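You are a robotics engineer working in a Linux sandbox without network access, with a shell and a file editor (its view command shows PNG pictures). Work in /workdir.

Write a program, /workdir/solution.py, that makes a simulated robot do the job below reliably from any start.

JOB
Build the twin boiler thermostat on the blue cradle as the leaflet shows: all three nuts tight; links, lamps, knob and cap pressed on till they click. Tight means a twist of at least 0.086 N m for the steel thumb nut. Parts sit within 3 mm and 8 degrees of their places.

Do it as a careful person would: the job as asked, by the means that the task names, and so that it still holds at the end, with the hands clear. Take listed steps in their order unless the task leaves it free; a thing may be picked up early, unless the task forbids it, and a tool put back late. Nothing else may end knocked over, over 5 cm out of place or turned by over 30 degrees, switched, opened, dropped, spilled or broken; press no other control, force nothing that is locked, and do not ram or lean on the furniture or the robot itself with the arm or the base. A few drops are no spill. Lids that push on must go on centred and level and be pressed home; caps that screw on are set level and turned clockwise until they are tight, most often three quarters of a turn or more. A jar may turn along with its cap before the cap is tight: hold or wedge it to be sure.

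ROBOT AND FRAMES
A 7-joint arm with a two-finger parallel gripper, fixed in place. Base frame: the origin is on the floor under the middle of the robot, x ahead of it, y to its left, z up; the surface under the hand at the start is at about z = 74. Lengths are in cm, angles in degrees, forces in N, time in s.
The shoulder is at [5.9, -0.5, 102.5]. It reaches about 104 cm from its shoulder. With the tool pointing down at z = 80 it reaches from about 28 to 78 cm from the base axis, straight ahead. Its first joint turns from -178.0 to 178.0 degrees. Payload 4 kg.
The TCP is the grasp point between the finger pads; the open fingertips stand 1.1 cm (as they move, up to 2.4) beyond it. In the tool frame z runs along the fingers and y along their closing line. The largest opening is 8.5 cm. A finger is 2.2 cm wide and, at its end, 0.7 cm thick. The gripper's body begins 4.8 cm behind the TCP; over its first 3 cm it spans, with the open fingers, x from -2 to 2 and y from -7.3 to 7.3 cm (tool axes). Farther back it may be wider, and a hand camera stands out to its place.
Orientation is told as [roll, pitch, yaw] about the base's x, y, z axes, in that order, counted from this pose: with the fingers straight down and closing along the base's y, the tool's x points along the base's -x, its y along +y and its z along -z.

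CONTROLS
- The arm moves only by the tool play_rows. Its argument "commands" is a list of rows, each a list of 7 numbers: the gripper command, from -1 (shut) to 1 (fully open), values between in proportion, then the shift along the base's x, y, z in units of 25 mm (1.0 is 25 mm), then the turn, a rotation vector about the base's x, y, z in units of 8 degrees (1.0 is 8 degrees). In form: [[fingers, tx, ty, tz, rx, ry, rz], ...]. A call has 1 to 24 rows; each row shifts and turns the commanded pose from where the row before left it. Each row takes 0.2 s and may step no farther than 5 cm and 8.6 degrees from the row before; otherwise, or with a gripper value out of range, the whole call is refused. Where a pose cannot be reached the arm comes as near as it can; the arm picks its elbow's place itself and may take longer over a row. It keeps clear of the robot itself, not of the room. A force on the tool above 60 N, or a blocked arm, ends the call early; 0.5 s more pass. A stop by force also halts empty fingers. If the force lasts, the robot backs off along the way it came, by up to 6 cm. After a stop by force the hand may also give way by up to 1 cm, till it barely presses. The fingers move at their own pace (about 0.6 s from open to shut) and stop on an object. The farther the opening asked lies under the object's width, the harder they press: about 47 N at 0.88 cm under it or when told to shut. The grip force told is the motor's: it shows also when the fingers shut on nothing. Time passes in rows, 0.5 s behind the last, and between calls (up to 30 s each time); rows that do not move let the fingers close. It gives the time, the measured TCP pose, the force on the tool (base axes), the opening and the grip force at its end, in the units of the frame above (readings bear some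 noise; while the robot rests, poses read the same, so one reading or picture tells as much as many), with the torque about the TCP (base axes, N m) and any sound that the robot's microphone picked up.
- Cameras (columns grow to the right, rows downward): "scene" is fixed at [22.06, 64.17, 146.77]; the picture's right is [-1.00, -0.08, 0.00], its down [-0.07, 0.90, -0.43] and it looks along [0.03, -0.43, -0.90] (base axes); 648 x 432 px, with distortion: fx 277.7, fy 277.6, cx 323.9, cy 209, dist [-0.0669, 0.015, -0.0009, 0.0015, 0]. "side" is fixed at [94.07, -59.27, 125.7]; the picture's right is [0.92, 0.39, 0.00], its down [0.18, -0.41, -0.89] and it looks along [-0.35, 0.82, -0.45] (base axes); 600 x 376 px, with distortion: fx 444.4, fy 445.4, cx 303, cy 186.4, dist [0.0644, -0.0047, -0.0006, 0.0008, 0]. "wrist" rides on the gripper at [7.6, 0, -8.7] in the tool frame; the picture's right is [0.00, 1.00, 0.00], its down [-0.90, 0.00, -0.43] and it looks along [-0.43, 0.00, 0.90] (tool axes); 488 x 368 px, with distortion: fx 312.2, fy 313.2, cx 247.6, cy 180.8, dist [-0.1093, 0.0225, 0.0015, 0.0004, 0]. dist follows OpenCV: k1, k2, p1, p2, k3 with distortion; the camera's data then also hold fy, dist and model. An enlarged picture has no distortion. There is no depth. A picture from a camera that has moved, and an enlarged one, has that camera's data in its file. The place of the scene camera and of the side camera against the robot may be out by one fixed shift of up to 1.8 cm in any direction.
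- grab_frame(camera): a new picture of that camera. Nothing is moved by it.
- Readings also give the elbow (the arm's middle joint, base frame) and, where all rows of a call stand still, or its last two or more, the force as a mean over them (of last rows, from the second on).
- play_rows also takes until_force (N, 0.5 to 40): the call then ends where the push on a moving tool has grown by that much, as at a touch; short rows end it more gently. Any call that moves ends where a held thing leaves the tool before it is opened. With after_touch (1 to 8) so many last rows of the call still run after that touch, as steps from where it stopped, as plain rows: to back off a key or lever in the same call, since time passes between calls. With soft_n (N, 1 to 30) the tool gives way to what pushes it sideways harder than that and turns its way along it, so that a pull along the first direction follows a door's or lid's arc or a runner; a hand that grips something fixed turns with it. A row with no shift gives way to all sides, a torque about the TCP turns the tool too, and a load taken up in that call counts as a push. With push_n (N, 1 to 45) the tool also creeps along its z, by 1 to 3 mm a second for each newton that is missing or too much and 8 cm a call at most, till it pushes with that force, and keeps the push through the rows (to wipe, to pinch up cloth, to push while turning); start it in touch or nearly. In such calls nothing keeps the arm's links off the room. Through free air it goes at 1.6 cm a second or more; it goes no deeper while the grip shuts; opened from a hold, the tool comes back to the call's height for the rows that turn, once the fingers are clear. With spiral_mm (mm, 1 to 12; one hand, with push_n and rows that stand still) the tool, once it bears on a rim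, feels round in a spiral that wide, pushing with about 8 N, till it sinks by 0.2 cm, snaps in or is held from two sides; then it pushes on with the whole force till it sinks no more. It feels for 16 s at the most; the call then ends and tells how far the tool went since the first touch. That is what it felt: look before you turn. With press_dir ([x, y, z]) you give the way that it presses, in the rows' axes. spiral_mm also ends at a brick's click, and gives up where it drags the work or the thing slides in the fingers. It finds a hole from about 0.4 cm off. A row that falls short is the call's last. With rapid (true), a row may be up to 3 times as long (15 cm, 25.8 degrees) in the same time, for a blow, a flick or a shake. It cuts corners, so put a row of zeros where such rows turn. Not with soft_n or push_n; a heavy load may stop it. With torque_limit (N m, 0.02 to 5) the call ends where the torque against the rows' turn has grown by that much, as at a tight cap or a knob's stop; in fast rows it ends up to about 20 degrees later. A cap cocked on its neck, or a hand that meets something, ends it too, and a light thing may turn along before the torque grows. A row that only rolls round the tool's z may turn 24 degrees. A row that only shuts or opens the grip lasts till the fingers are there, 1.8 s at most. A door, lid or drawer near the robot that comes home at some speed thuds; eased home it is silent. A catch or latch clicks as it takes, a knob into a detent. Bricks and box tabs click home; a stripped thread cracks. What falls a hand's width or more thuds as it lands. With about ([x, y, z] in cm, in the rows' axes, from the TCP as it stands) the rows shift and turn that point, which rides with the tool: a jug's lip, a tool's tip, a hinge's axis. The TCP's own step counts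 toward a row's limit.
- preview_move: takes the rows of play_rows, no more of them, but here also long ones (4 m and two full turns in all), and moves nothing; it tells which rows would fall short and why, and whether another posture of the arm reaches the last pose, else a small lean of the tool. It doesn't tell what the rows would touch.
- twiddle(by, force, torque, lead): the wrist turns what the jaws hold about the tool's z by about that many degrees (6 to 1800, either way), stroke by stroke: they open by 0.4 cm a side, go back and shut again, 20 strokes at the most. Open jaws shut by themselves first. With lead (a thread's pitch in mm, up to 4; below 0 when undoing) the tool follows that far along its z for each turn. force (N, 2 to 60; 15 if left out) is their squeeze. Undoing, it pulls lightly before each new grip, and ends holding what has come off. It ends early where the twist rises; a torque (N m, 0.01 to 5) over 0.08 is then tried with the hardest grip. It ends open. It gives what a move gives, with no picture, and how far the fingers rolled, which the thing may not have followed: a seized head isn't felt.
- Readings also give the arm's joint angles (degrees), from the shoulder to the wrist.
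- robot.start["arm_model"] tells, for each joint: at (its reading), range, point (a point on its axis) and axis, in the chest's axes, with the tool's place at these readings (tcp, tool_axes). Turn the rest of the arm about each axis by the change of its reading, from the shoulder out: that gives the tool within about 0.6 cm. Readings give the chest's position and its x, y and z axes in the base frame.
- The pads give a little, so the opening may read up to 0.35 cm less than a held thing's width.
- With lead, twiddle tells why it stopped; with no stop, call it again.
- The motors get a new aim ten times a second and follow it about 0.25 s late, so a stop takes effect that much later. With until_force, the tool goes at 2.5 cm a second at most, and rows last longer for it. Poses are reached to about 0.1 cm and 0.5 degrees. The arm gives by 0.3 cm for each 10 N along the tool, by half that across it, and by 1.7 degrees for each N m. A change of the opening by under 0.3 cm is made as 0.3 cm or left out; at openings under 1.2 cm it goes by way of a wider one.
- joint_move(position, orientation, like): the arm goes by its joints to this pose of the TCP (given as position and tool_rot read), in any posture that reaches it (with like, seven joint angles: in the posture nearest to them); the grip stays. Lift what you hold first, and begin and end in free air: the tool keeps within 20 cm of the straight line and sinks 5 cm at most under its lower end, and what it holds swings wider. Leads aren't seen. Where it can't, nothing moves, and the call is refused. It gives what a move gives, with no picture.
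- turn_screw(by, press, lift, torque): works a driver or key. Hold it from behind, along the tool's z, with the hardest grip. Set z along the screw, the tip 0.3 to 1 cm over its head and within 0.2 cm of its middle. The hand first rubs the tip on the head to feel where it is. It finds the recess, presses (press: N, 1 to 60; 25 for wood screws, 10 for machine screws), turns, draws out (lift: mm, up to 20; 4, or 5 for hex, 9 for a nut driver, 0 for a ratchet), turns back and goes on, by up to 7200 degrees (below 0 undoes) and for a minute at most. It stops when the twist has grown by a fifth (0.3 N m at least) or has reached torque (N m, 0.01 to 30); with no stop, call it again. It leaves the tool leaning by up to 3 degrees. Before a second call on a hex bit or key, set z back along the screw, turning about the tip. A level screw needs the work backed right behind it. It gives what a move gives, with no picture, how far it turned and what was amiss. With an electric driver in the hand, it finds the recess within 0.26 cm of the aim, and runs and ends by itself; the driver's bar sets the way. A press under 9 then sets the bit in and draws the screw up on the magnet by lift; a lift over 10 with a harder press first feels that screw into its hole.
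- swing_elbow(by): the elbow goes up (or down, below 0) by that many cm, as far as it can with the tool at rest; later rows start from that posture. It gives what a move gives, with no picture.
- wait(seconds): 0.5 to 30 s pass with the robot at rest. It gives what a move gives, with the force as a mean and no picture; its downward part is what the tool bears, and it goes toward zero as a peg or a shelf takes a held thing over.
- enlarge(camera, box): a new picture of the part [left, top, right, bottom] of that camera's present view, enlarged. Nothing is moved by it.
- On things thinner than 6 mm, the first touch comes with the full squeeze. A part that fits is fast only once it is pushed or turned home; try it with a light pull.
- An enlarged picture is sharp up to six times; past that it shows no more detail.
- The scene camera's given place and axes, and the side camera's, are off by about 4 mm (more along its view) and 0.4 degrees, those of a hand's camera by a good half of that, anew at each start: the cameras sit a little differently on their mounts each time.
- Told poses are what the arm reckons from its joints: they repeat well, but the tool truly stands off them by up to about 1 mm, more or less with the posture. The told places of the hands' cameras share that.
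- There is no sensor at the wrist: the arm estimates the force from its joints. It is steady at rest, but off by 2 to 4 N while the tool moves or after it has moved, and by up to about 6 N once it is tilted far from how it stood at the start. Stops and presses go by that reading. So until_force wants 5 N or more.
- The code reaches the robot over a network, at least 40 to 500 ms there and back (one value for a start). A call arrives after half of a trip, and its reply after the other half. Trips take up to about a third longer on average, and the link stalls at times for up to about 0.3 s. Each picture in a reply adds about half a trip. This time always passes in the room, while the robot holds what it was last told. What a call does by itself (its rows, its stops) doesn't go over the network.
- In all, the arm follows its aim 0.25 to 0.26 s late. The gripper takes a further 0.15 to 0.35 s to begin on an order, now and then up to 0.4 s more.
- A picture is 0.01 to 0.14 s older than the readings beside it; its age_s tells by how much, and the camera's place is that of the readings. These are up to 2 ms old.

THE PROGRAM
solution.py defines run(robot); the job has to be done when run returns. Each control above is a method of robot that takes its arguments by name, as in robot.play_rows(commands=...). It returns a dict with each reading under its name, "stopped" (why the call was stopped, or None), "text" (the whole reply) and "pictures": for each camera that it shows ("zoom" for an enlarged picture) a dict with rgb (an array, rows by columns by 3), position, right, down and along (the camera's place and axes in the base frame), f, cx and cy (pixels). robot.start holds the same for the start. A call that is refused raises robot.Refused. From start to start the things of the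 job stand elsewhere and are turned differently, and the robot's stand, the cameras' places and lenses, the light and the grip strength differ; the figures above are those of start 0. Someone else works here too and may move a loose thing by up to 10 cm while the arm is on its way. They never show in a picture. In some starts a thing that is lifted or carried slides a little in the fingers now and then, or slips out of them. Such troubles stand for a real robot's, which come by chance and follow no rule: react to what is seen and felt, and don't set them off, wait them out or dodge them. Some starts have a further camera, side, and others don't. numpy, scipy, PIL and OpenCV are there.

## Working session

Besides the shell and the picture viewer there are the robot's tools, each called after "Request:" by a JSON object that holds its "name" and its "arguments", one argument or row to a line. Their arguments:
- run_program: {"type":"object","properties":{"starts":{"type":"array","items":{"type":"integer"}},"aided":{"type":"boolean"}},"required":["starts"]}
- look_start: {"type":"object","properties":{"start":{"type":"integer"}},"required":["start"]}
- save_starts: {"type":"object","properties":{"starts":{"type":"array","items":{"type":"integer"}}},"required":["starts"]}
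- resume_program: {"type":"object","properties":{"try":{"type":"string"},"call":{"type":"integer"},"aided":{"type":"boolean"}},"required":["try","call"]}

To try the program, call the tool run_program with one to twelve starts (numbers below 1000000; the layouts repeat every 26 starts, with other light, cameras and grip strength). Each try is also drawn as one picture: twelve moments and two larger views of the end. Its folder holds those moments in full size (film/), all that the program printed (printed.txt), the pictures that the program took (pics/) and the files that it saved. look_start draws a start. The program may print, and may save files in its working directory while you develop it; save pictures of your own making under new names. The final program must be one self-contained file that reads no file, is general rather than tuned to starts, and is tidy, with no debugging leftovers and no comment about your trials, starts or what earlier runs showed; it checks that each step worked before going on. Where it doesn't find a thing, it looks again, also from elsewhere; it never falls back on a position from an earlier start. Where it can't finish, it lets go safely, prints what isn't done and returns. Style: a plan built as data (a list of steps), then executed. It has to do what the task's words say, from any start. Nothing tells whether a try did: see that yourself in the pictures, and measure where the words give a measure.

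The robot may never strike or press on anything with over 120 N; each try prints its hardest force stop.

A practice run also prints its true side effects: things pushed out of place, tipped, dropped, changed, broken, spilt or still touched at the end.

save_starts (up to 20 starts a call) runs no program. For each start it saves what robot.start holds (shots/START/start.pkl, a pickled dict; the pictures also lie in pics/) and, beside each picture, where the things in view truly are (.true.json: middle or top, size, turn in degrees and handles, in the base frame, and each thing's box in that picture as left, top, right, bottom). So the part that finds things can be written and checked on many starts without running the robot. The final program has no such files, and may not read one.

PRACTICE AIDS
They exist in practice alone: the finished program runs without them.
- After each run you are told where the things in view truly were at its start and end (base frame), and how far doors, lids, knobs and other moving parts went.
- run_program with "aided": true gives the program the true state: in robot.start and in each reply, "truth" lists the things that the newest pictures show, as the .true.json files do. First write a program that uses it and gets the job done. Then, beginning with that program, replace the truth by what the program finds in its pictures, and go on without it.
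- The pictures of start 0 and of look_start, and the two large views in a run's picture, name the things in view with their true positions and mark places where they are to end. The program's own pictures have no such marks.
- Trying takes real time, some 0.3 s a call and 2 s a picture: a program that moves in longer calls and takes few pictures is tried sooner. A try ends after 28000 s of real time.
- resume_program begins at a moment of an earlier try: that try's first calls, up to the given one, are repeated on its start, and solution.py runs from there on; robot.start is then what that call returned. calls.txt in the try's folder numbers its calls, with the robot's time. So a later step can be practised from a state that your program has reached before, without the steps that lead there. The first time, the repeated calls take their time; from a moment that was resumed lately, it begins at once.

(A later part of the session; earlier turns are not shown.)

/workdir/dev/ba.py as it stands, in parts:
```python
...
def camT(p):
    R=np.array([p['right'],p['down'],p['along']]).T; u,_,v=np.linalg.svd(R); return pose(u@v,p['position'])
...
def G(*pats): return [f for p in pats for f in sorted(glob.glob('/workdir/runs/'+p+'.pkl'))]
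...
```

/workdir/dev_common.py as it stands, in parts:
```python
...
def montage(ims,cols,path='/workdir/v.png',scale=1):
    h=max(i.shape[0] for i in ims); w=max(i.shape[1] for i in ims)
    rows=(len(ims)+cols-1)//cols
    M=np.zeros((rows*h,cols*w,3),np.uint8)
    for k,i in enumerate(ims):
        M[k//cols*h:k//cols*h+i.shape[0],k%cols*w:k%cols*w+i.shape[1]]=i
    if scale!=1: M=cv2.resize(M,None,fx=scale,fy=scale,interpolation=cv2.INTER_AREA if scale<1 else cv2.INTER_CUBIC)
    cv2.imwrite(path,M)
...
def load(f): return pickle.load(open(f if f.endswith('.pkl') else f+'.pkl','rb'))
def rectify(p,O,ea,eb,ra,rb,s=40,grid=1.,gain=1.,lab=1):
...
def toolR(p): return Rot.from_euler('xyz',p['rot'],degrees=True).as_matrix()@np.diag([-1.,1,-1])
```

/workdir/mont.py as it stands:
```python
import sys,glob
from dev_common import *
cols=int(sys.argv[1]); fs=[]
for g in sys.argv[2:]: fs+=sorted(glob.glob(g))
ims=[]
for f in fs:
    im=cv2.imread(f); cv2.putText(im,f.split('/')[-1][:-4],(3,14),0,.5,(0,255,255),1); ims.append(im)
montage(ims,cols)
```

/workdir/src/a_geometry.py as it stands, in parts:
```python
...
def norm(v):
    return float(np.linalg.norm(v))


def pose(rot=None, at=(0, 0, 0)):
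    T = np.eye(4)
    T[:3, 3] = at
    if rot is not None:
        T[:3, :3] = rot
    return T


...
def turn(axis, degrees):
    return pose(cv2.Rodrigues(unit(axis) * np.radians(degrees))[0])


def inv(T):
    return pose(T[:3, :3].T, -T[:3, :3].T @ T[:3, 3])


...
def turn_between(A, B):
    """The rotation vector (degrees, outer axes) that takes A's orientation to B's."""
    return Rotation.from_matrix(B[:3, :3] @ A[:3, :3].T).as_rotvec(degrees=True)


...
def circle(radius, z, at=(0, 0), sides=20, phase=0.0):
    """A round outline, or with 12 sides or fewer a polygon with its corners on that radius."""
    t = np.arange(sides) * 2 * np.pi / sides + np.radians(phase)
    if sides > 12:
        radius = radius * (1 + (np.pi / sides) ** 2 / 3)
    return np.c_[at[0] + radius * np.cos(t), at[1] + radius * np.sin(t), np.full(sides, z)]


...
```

View /workdir/v.png

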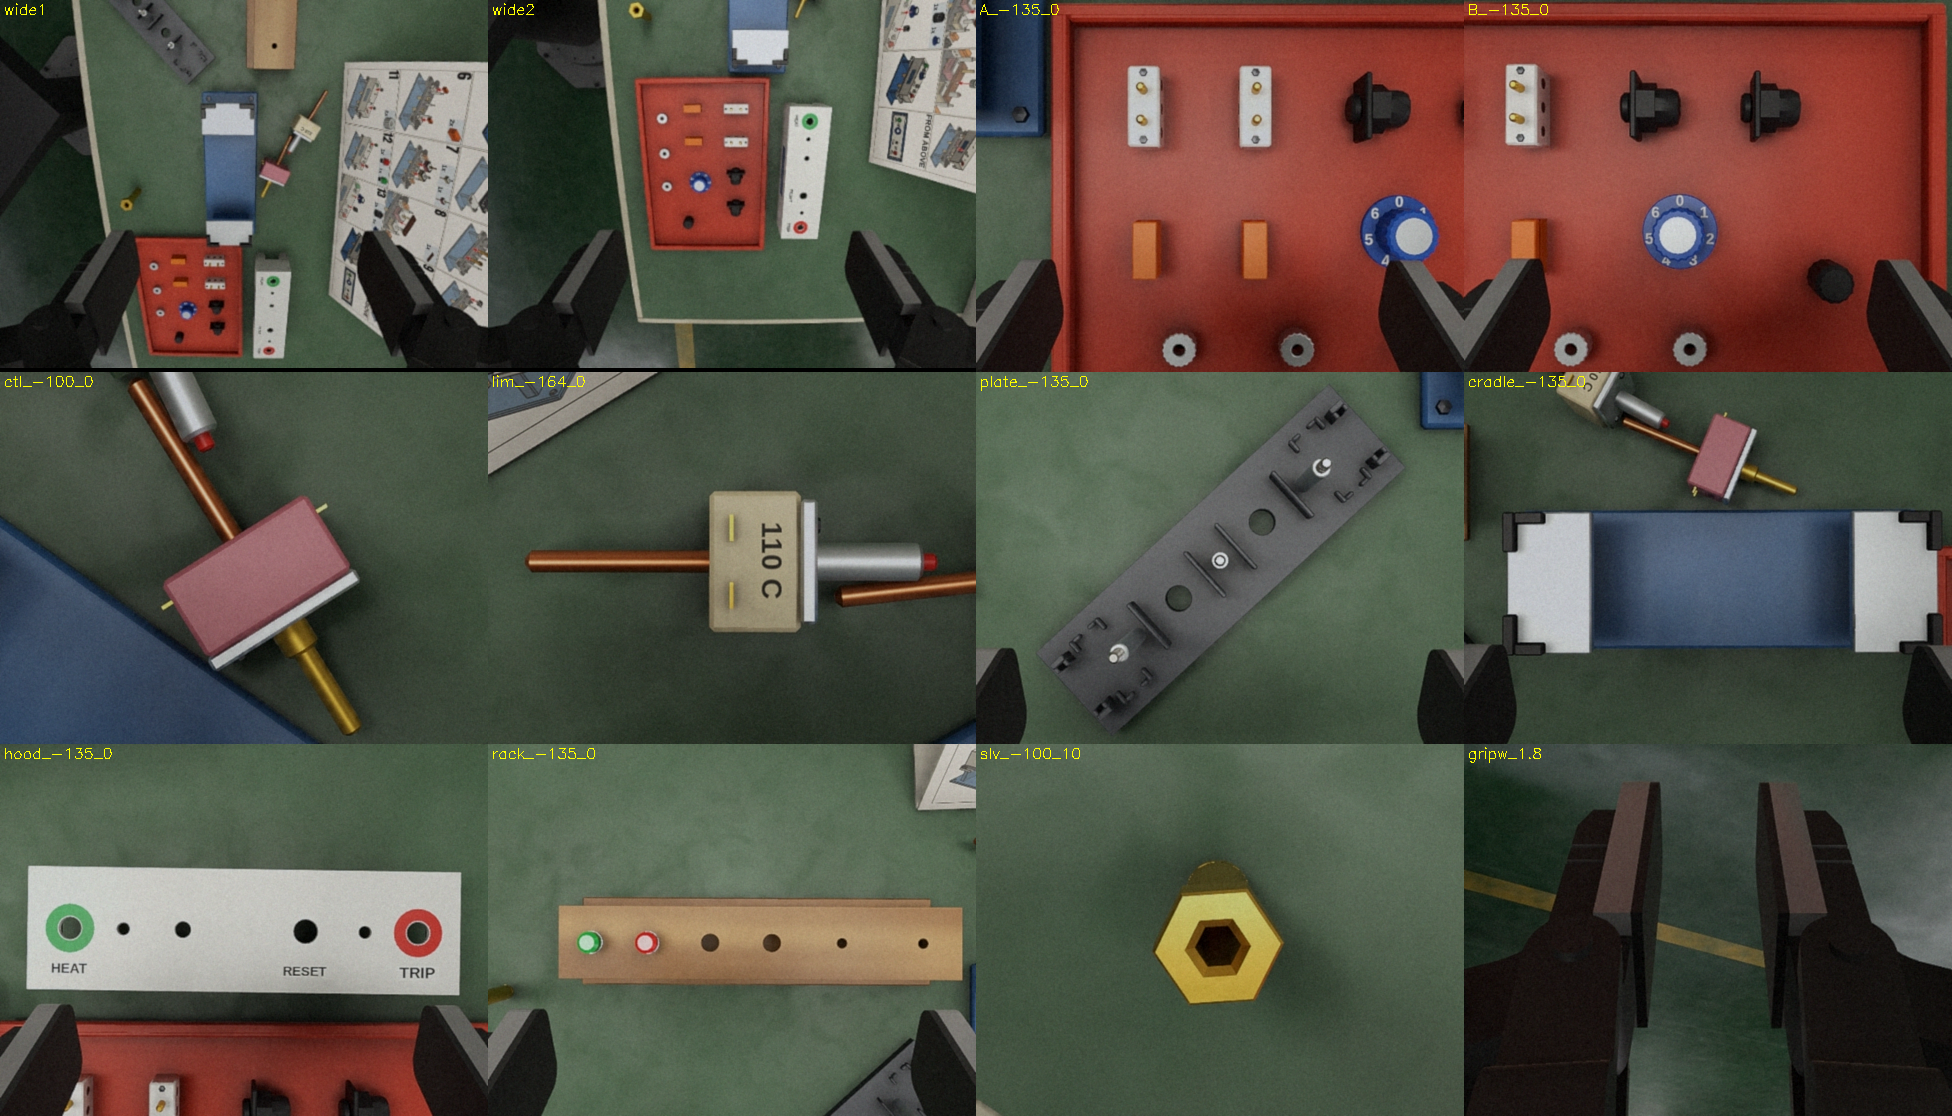

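```bash
cd /workdir; cat > t.py <<'E'
import pickle,json,glob,numpy as np
np.set_printoptions(precision=2,suppress=True,linewidth=150)
for n in (0,1,7):
    s=pickle.load(open(f'shots/{n}/start.pkl','rb')); m=s['arm_model']
    print(n,s['chest position'],s['position'],s['tool_rot'],s['joint angles'],s['elbow']); P=np.array(m['point'])
    if n==0: print(P, np.array(m['axis']), m['tcp'])
    print(np.linalg.norm(np.diff(np.array([P[1],P[3],P[5],m['tcp']]),axis=0),axis=1))
A=[]
for n in range(26):
    s=pickle.load(open(f'shots/{n}/start.pkl','rb'))
    for f in glob.glob(f'shots/{n}/pics/*.true.json'):
        for t in json.load(open(f))['things']:
            c=np.array(t['centre'])-[6,0,0]; A.append((np.degrees(np.arctan2(c[1],c[0])),np.hypot(c[0],c[1])))
    print(n,np.round(s['position']),np.round(s['pictures']['scene']['position']),end=' | ')
A=np.array(A); print()
for a in range(-30,110,10):
    k=(A[:,0]>=a)&(A[:,0]<a+10)
    if k.any(): print(a,k.sum(),A[k,1].min().round(),A[k,1].max().round())
p=pickle.load(open('runs/007_start2/gripw_8.5.pkl','rb')); print({k:(v.shape if k=='rgb' else v) for k,v in p.items()})
p=pickle.load(open('runs/007_start2/gripw_3.pkl','rb')); print({k:(v.shape if k=='rgb' else v) for k,v in p.items()})
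E
python3 t.py; python3 mont.py 3 runs/007_start2/gripx_8.5.png runs/007_start2/gripx_1.8.png runs/007_start2/gripy_2.png runs/007_start2/gripy_8.5.png runs/007_start2/armx.png runs/007_start2/army.png; grep -n "line" runs/007_start2/log.txt | head -30 | cut -c1-220
```

```text
0 [-0.01, 0.01, 102.51] [44.43, 11.65, 101.97] [0.2, -0.3, -0.3] [-15.6, 19.4, -43.7, 93.9, 13.9, 72.0, 149.0] [18.9, -4.3, 142.3]
[[  6.     0.   -12.84]
 [  5.85  -0.52   0.  ]
 [ 12.4   -3.01  19.85]
 [ 18.85  -4.34  39.84]
 [ 35.65   6.36  33.66]
 [ 44.32  11.54  30.45]
 [ 44.39  11.62  13.71]] [[ 0.    0.    1.  ]
 [ 0.27  0.96  0.  ]
 [-0.32  0.09 -0.94]
 [-0.43  0.87  0.23]
 [-0.82 -0.49  0.3 ]
 [-0.51  0.86  0.  ]
 [-0.   -0.    1.  ]] [44.45, 11.67, -0.5]
[42.08 31.45 30.95]
1 [0.02, -0.02, 102.48] [20.0, 31.87, 110.73] [0.0, -0.1, 0.1] [65.8, 4.8, -0.3, 90.2, 0.1, 85.0, 114.0] [7.91, 3.01, 144.4]
[42.07 31.44 30.95]
7 [0.01, -0.01, 102.48] [45.71, -5.21, 110.85] [0.1, 0.0, 0.0] [13.0, 12.1, 26.8, 82.2, -5.5, 86.9, -166.4] [14.99, 1.5, 143.6]
[42.08 31.44 30.95]
0 [ 44.  12. 102.] [ 22.  64. 147.] | 1 [ 20.  32. 111.] [ 41. -49. 147.] | 2 [ 44.  13. 103.] [ 40.  49. 131.] | 3 [  9.  37. 111.] [  6.  65. 147.] | 4 [ 37.  27. 101.] [ 22.  50. 131.] | 5 [ 54.  -3. 101.] [  6.  50. 131.] | 6 [ 46. -18. 103.] [ 40.  49. 131.] | 7 [ 46.  -5. 111.] [  6.  50. 129.] | 8 [ 37.  27. 110.] [  6.  65. 147.] | 9 [ 46.  28. 103.] [  6.  65. 131.] | 10 [ 41.  32. 102.] [ 22. -48. 132.] | 11 [ 42. -21. 108.] [  6.  49. 147.] | 12 [ 22.  40. 104.] [ 22.  64. 147.] | 13 [ 39.  16. 106.] [ 22.  49. 131.] | 14 [ 42.  12. 104.] [  6.  50. 147.] | 15 [ 41.  14. 107.] [  6.  50. 147.] | 16 [ 45.  -9. 105.] [  5.  64. 147.] | 17 [ 30.  35. 109.] [ 40. -48. 147.] | 18 [ 24.  40. 103.] [ 22. -48. 148.] | 19 [ 24.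  40. 107.] [ 40.  64. 147.] | 20 [ 42.  19. 101.] [ 23.  65. 147.] | 21 [ 46.  -5. 110.] [ 23.  64. 131.] | 22 [ 32.  33. 103.] [ 40. -64. 147.] | 23 [ 48.  25. 101.] [ 23. -64. 132.] | 24 [ 42.  -8. 107.] [  6.  64. 147.] | 25 [ 53.  -6. 102.] [ 40.  49. 147.] | 
-20 6 60.0 63.0
-10 108 48.0 77.0
0 276 47.0 80.0
10 276 40.0 95.0
20 147 36.0 86.0
30 69 34.0 80.0
40 99 31.0 78.0
50 96 39.0 89.0
60 63 36.0 90.0
70 84 41.0 86.0
80 21 50.0 73.0
90 3 54.0 54.0
{'position': array([ 60.28,  -0.31, 100.24]), 'right': array([ 0.96, -0.28, -0.  ]), 'down': array([-0.2 , -0.69,  0.69]), 'along': array([-0.2 , -0.66, -0.72]), 'f': 282.4, 'cx': 248.3, 'cy': 180.3, 'age_s': 0.098, 'rgb': (372, 488, 3), 'tcp': [57.45, -9.81, 94.29], 'rot': [-0.1, -18.4, -106.4], 'width': 8.53, 'truth': None, 'cam': 'wrist', 'q': [-1.2, 37.1, -1.0, 76.1, 19.1, 73.1, 67.3]}
{'position': array([ 60.28,  -0.3 , 100.24]), 'right': array([ 0.96, -0.28, -0.  ]), 'down': array([-0.2 , -0.69,  0.69]), 'along': array([-0.2 , -0.66, -0.72]), 'f': 673.3, 'cx': 243.2, 'cy': -28.6, 'age_s': 0.099, 'rgb': (372, 488, 3), 'tcp': [57.44, -9.81, 94.29], 'rot': [-0.1, -18.4, -106.4], 'width': 2.99, 'truth': None, 'cam': 'wrist', 'q': [-1.2, 37.1, -1.0, 76.1, 19.1, 73.1, 67.3]}
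20:line t 39.1 [57.44, -9.85, 100.0] [18.3, -0.1, 163.3] F [1.1, 0.5, -0.5] w 8.48 0.0 q [-0.4, 34.4, 0.6, 69.9, 17.4, 81.3, -19.3] None 
22:line t 44.9 [63.37, 18.78, 90.92] [0.2, 25.4, -134.7] F [-0.4, 0.9, -1.4] w 8.48 0.0 q [8.4, 34.1, -3.9, 92.1, -21.0, 34.1, 49.5] None 
23:line t 47.7 [63.32, 18.8, 99.94] [0.2, 25.3, -134.6] F [0.4, 1.7, -2.5] w 8.48 0.0 q [10.0, 28.0, -1.6, 84.0, -17.6, 48.0, 43.7] None 
25:line t 60.8 [60.17, 18.55, 89.87] [0.2, -14.5, 24.7] F [0.0, 0.3, -0.2] w 8.48 0.1 q [27.4, 34.2, 15.2, 90.4, -16.1, 42.9, -160.5] None 
26:line t 63.6 [60.17, 18.55, 99.99] [0.1, -14.5, 24.7] F [0.0, 1.5, -0.2] w 8.48 0.0 q [29.1, 28.2, 18.3, 80.6, -13.3, 58.7, -163.7] None 
28:line t 78.9 [59.98, 26.62, 88.83] [0.5, -24.8, -45.3] F [1.4, 0.1, 0.0] w 8.48 0.1 q [38.9, 44.9, 0.7, 74.3, 27.9, 60.5, 82.6] None 
29:line t 81.8 [59.99, 26.61, 99.89] [0.3, -24.6, -45.1] F [0.8, 1.9, -0.8] w 8.48 0.2 q [37.7, 39.2, -1.3, 63.8, 26.1, 75.4, 89.9] None 
31:line t 91.2 [15.24, 65.28, 95.82] [0.0, 25.7, -135.0] F [0.7, 1.5, -1.6] w 8.48 0.2 q [90.8, 39.0, 1.3, 72.4, 21.8, 51.9, -55.9] None 
32:line t 92.8 [15.27, 65.24, 100.0] [0.0, 25.6, -134.9] F [0.6, 1.7, -2.7] w 8.48 0.1 q [90.3, 37.1, 0.5, 67.8, 20.8, 58.1, -53.3] None 
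34:line t 103.6 [11.31, 61.26, 92.86] [0.0, -29.7, 44.9] F [-0.2, 1.6, -2.7] w 8.48 0.1 q [96.0, 35.3, -0.1, 87.5, 34.5, 43.0, 106.1] None 
35:line t 105.4 [11.36, 61.23, 100.01] [0.0, -29.6, 44.9] F [-1.4, 1.5, -3.2] w 8.48 0.1 q [93.8, 30.9, -3.7, 80.9, 31.5, 53.2, 112.4] None 
37:line t 118.6 [23.05, 61.94, 93.71] [0.3, -24.7, 134.6] F [-0.9, -1.0, -1.5] w 8.48 0.0 q [63.4, 44.4, -0.1, 65.5, -26.0, 64.4, -98.5] None 
38:line t 120.5 [23.03, 61.91, 99.98] [0.3, -24.6, 134.6] F [-0.6, -0.7, -1.4] w 8.48 0.0 q [63.8, 41.8, 0.7, 58.7, -24.9, 73.1, -102.7] None 
40:line t 131.2 [33.42, 19.89, 91.61] [-0.1, 15.3, -100.0] F [-0.1, 0.7, 0.4] w 8.48 0.0 q [22.3, 9.2, -2.2, 126.6, -20.5, 37.3, 71.2] None 
41:line t 133.6 [33.37, 19.84, 100.09] [0.0, 15.3, -100.0] F [0.3, 1.1, -2.4] w 8.48 0.1 q [22.5, 1.0, -1.7, 116.7, -15.5, 54.6, 63.9] None 
43:line t 139.1 [4.7, 53.04, 87.65] [0.1, 15.4, -59.7] F [0.2, 0.3, 1.3] w 8.48 0.0 q [83.4, 32.2, -4.5, 99.0, -10.1, 36.3, 40.9] None 
44:line t 141.3 [4.63, 52.97, 100.05] [0.2, 15.4, -59.7] F [0.0, 1.1, -2.9] w 8.48 0.0 q [84.7, 23.2, -2.5, 87.8, -8.8, 56.2, 37.4] None 
46:line t 153.9 [49.94, 39.94, 106.41] [0.1, -24.8, 44.8] F [-0.8, 1.8, -3.2] w 8.48 0.0 q [55.3, 22.4, 21.0, 81.4, -13.7, 53.4, -166.9] None 
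48:line t 173.9 [37.2, 42.81, 113.55] [0.2, 5.1, -44.6] F [-0.3, 0.2, -0.3] w 8.48 0.0 q [50.0, 31.0, -1.7, 48.5, -4.3, 99.8, 83.1] None 
50:line t 177.9 [52.21, 19.8, 113.48] [0.1, 5.4, -44.9] F [-0.8, 2.9, -0.8] w 8.48 0.0 q [19.6, 29.0, -0.9, 51.9, -4.6, 101.3, 113.9] None 
53:line t 185.3 [35.95, 26.95, 80.05] [-0.2, -0.1, -44.7] F [-0.3, 0.5, 0.2] w 0.0 49.7 q [40.4, 33.9, -2.1, 113.4, 2.4, 32.9, 91.1] None 
61:line t 193.1 [36.01, 26.96, 79.95] [-0.1, -0.1, -45.2] F [0.9, 0.7, 0.4] w 0.0 49.8 q [40.3, 34.0, -2.1, 113.4, 2.3, 32.8, 90.8] None 
62:line t 194.1 [36.03, 27.02, 79.96] [0.1, 0.5, -44.8] F [0.5, -0.8, 0.5] w 0.0 49.5 q [39.5, 34.0, -2.8, 113.5, 2.0, 32.4, 91.7] None 
63:line t 195.1 [36.05, 27.03, 80.09] [-0.2, -0.3, -44.8] F [0.9, 0.2, -0.2] w 0.0 49.9 q [40.6, 33.9, -2.0, 113.2, 2.6, 33.1, 90.7] None 
64:line t 199.3 [36.07, 27.02, 76.35] [-0.2, -0.3, -44.8] F [-0.7, 0.5, 1.1] w 0.0 49.8 q [40.6, 38.7, -2.0, 114.4, 3.4, 27.1, 90.1] stopped in row 17: the force on the tool changed by as much as was asked; the commanded
69:line t 206.6 [36.0, 26.97, 90.12] [0.2, -0.2, -45.2] F [-0.1, -0.7, -2.0] w 0.0 49.8 q [37.9, 22.9, -5.3, 107.3, 2.9, 49.7, 90.1] None 
```

View /workdir/v.png

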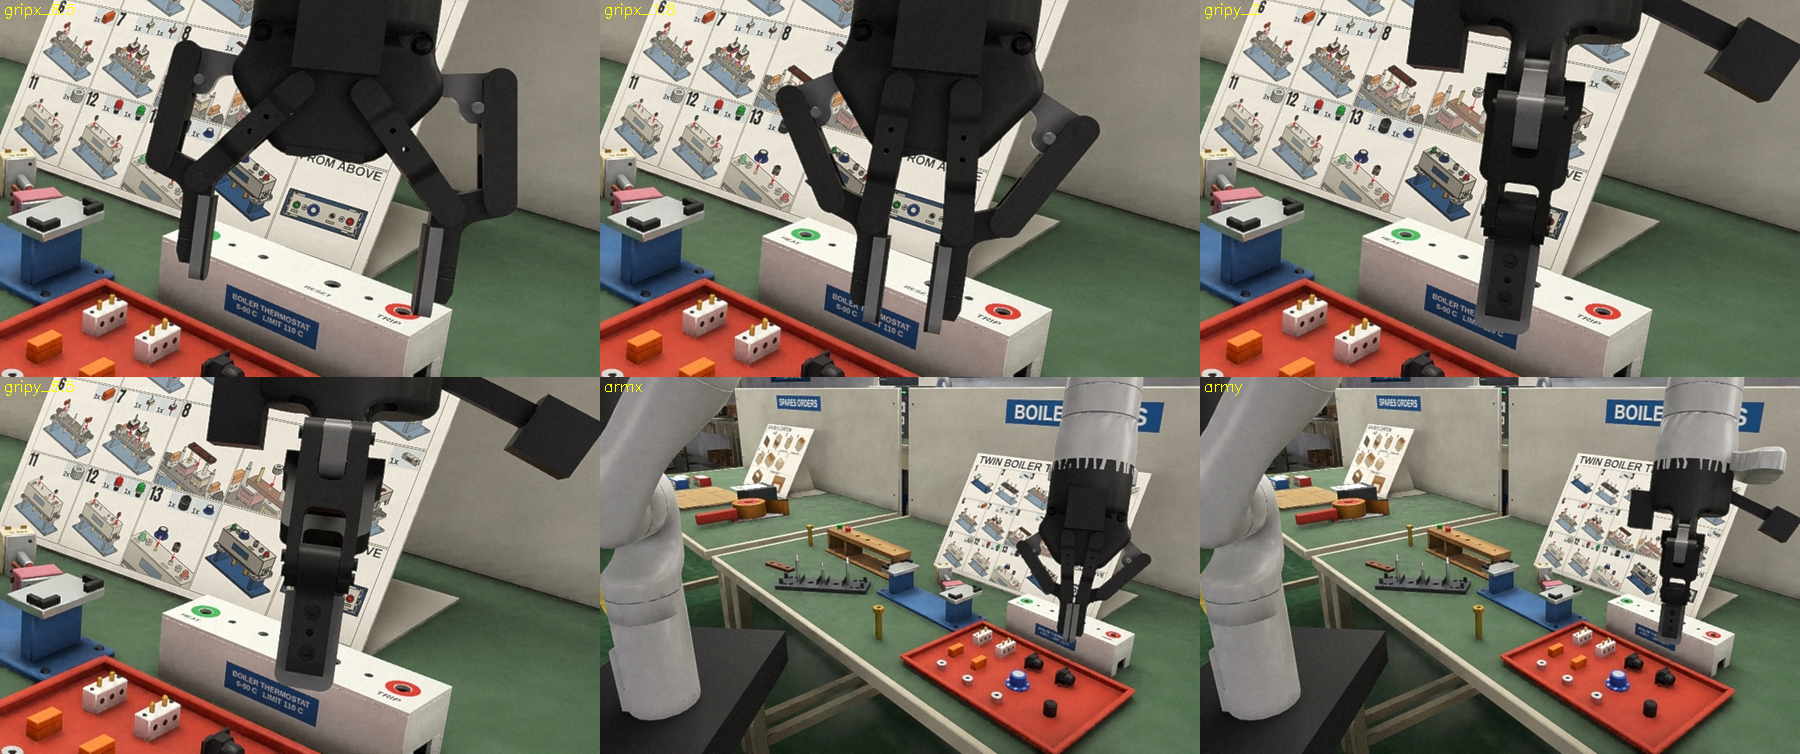

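```bash
cd /workdir; cat > t.py <<'E'
exec(open('dev/ba.py').read())
np.set_printoptions(precision=4,suppress=True,linewidth=150)
M=[];seen=set()
for f in G('006_start2/*','007_start2/*','005_start2/*'):
    p=load(f)
    if p.get('cam','wrist')!='wrist' or tuple(p['tcp']) in seen: continue
    seen.add(tuple(p['tcp'])); E=inv(pose(toolR(p),p['tcp']))@camT(p); M.append(np.r_[E[:3,3],turn_between(pose(np.array([[0,1,0],[-.903,0,-.43],[-.43,0,.903]]).T),E)])
M=np.array(M); print(len(M),M.mean(0),M.std(0)); print(p['position'],p['right'],p['along'])
S=np.array([6,0,102.5])
for n in range(26):
    th={}
    for f in glob.glob(f'shots/{n}/pics/*.true.json'):
        for t in json.load(open(f))['things']: th[t['name'],tuple(t['centre'])]=t
    out=[]
    for (nm,c),t in th.items():
        if nm not in('housing hood','clamp bar','back plate'): continue
        L={'housing hood':9,'clamp bar':3.6,'back plate':3}[nm]; zz={'housing hood':78.5,'clamp bar':76.4,'back plate':76}[nm]
        res=[]
        for xs in ([0],[-L,L]):
          best=None
          for sk in range(0,60,5):
            for x in xs:
              for s in(-1,1):
                for a in range(-60,61,10):
                    u=np.array([np.cos(np.radians(t['yaw'])),np.sin(np.radians(t['yaw'])),0]); u2=turn(Z,s*sk)[:3,:3]@u
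                    P=np.array([c[0],c[1],zz-2.2])+x*u; W=P+33.2*(np.cos(np.radians(a))*Z+np.sin(np.radians(a))*u2)
                    if norm(W-S)<72.5 and (best is None or (sk,abs(a))<best): best=(sk,abs(a))
          res.append(best)
        if res[0]!=(0,0): out.append((nm,round(np.hypot(c[0]-6,c[1])),res))
    print(n,out)
E
python3 t.py
```

```text
51 [ 7.5551  0.0017 -8.7617  0.0099  0.0134 -0.0042] [0.0304 0.033  0.04   0.0506 0.0528 0.0388]
[ 36.28  13.45 112.02] [-0.0008  1.      0.0022] [ 0.4299  0.0023 -0.9029]
0 [('clamp bar', 76, [(0, 10), (0, 0)]), ('housing hood', 92, [(30, 60), (25, 60)])]
1 [('housing hood', 82, [(0, 30), (0, 10)])]
2 []
3 [('housing hood', 80, [(0, 20), (0, 0)])]
4 [('housing hood', 78, [(0, 30), (0, 10)])]
5 [('clamp bar', 86, [(15, 60), (15, 60)])]
6 [('housing hood', 80, [(0, 20), (0, 0)])]
7 [('clamp bar', 74, [(0, 20), (0, 20)]), ('housing hood', 76, [(0, 10), (0, 0)])]
8 [('housing hood', 80, [(10, 40), (10, 40)])]
9 [('housing hood', 84, [(0, 50), (0, 30)])]
10 [('housing hood', 79, [(0, 40), (0, 20)])]
11 []
12 [('housing hood', 95, [(45, 60), (45, 60)])]
13 [('clamp bar', 74, [(0, 10), (0, 0)])]
14 [('housing hood', 77, [(0, 30), (0, 10)])]
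15 []
16 [('housing hood', 89, [(0, 40), (0, 20)])]
17 [('clamp bar', 77, [(15, 30), (15, 30)]), ('housing hood', 80, [(10, 40), (10, 40)])]
18 []
19 [('housing hood', 86, [(0, 30), (0, 10)])]
20 [('housing hood', 84, [(0, 30), (0, 10)])]
21 [('housing hood', 92, [(45, 60), (40, 60)])]
22 [('housing hood', 81, [(0, 20), (0, 10)])]
23 [('housing hood', 82, [(25, 50), (20, 60)])]
24 [('housing hood', 80, [(10, 50), (10, 60)])]
25 [('housing hood', 93, [(0, 50), (0, 30)])]
```

```bash
cd /workdir; cat > t.py <<'E'
from dev_common import *
ims=[]
for n in (12,21,0,23,5,17,8,24):
    s=pickle.load(open(f'shots/{n}/start.pkl','rb')); p=s['pictures']['scene']
    im=rectify(p,(6,0,75),(1,0,0),(0,1,0),(10,110),(-20,90),s=4.6,grid=10,lab=10,gain=1.3)
    for r in (73,83,93): cv2.circle(im,(int(-10*4.6),int(90*4.6)),int(r*4.6),(0,0,255),1)
    cv2.putText(im,str(n),(400,40),0,1,(0,255,255),2); ims.append(im)
montage(ims,4)
E
python3 t.py
```

```text
(no output)
```

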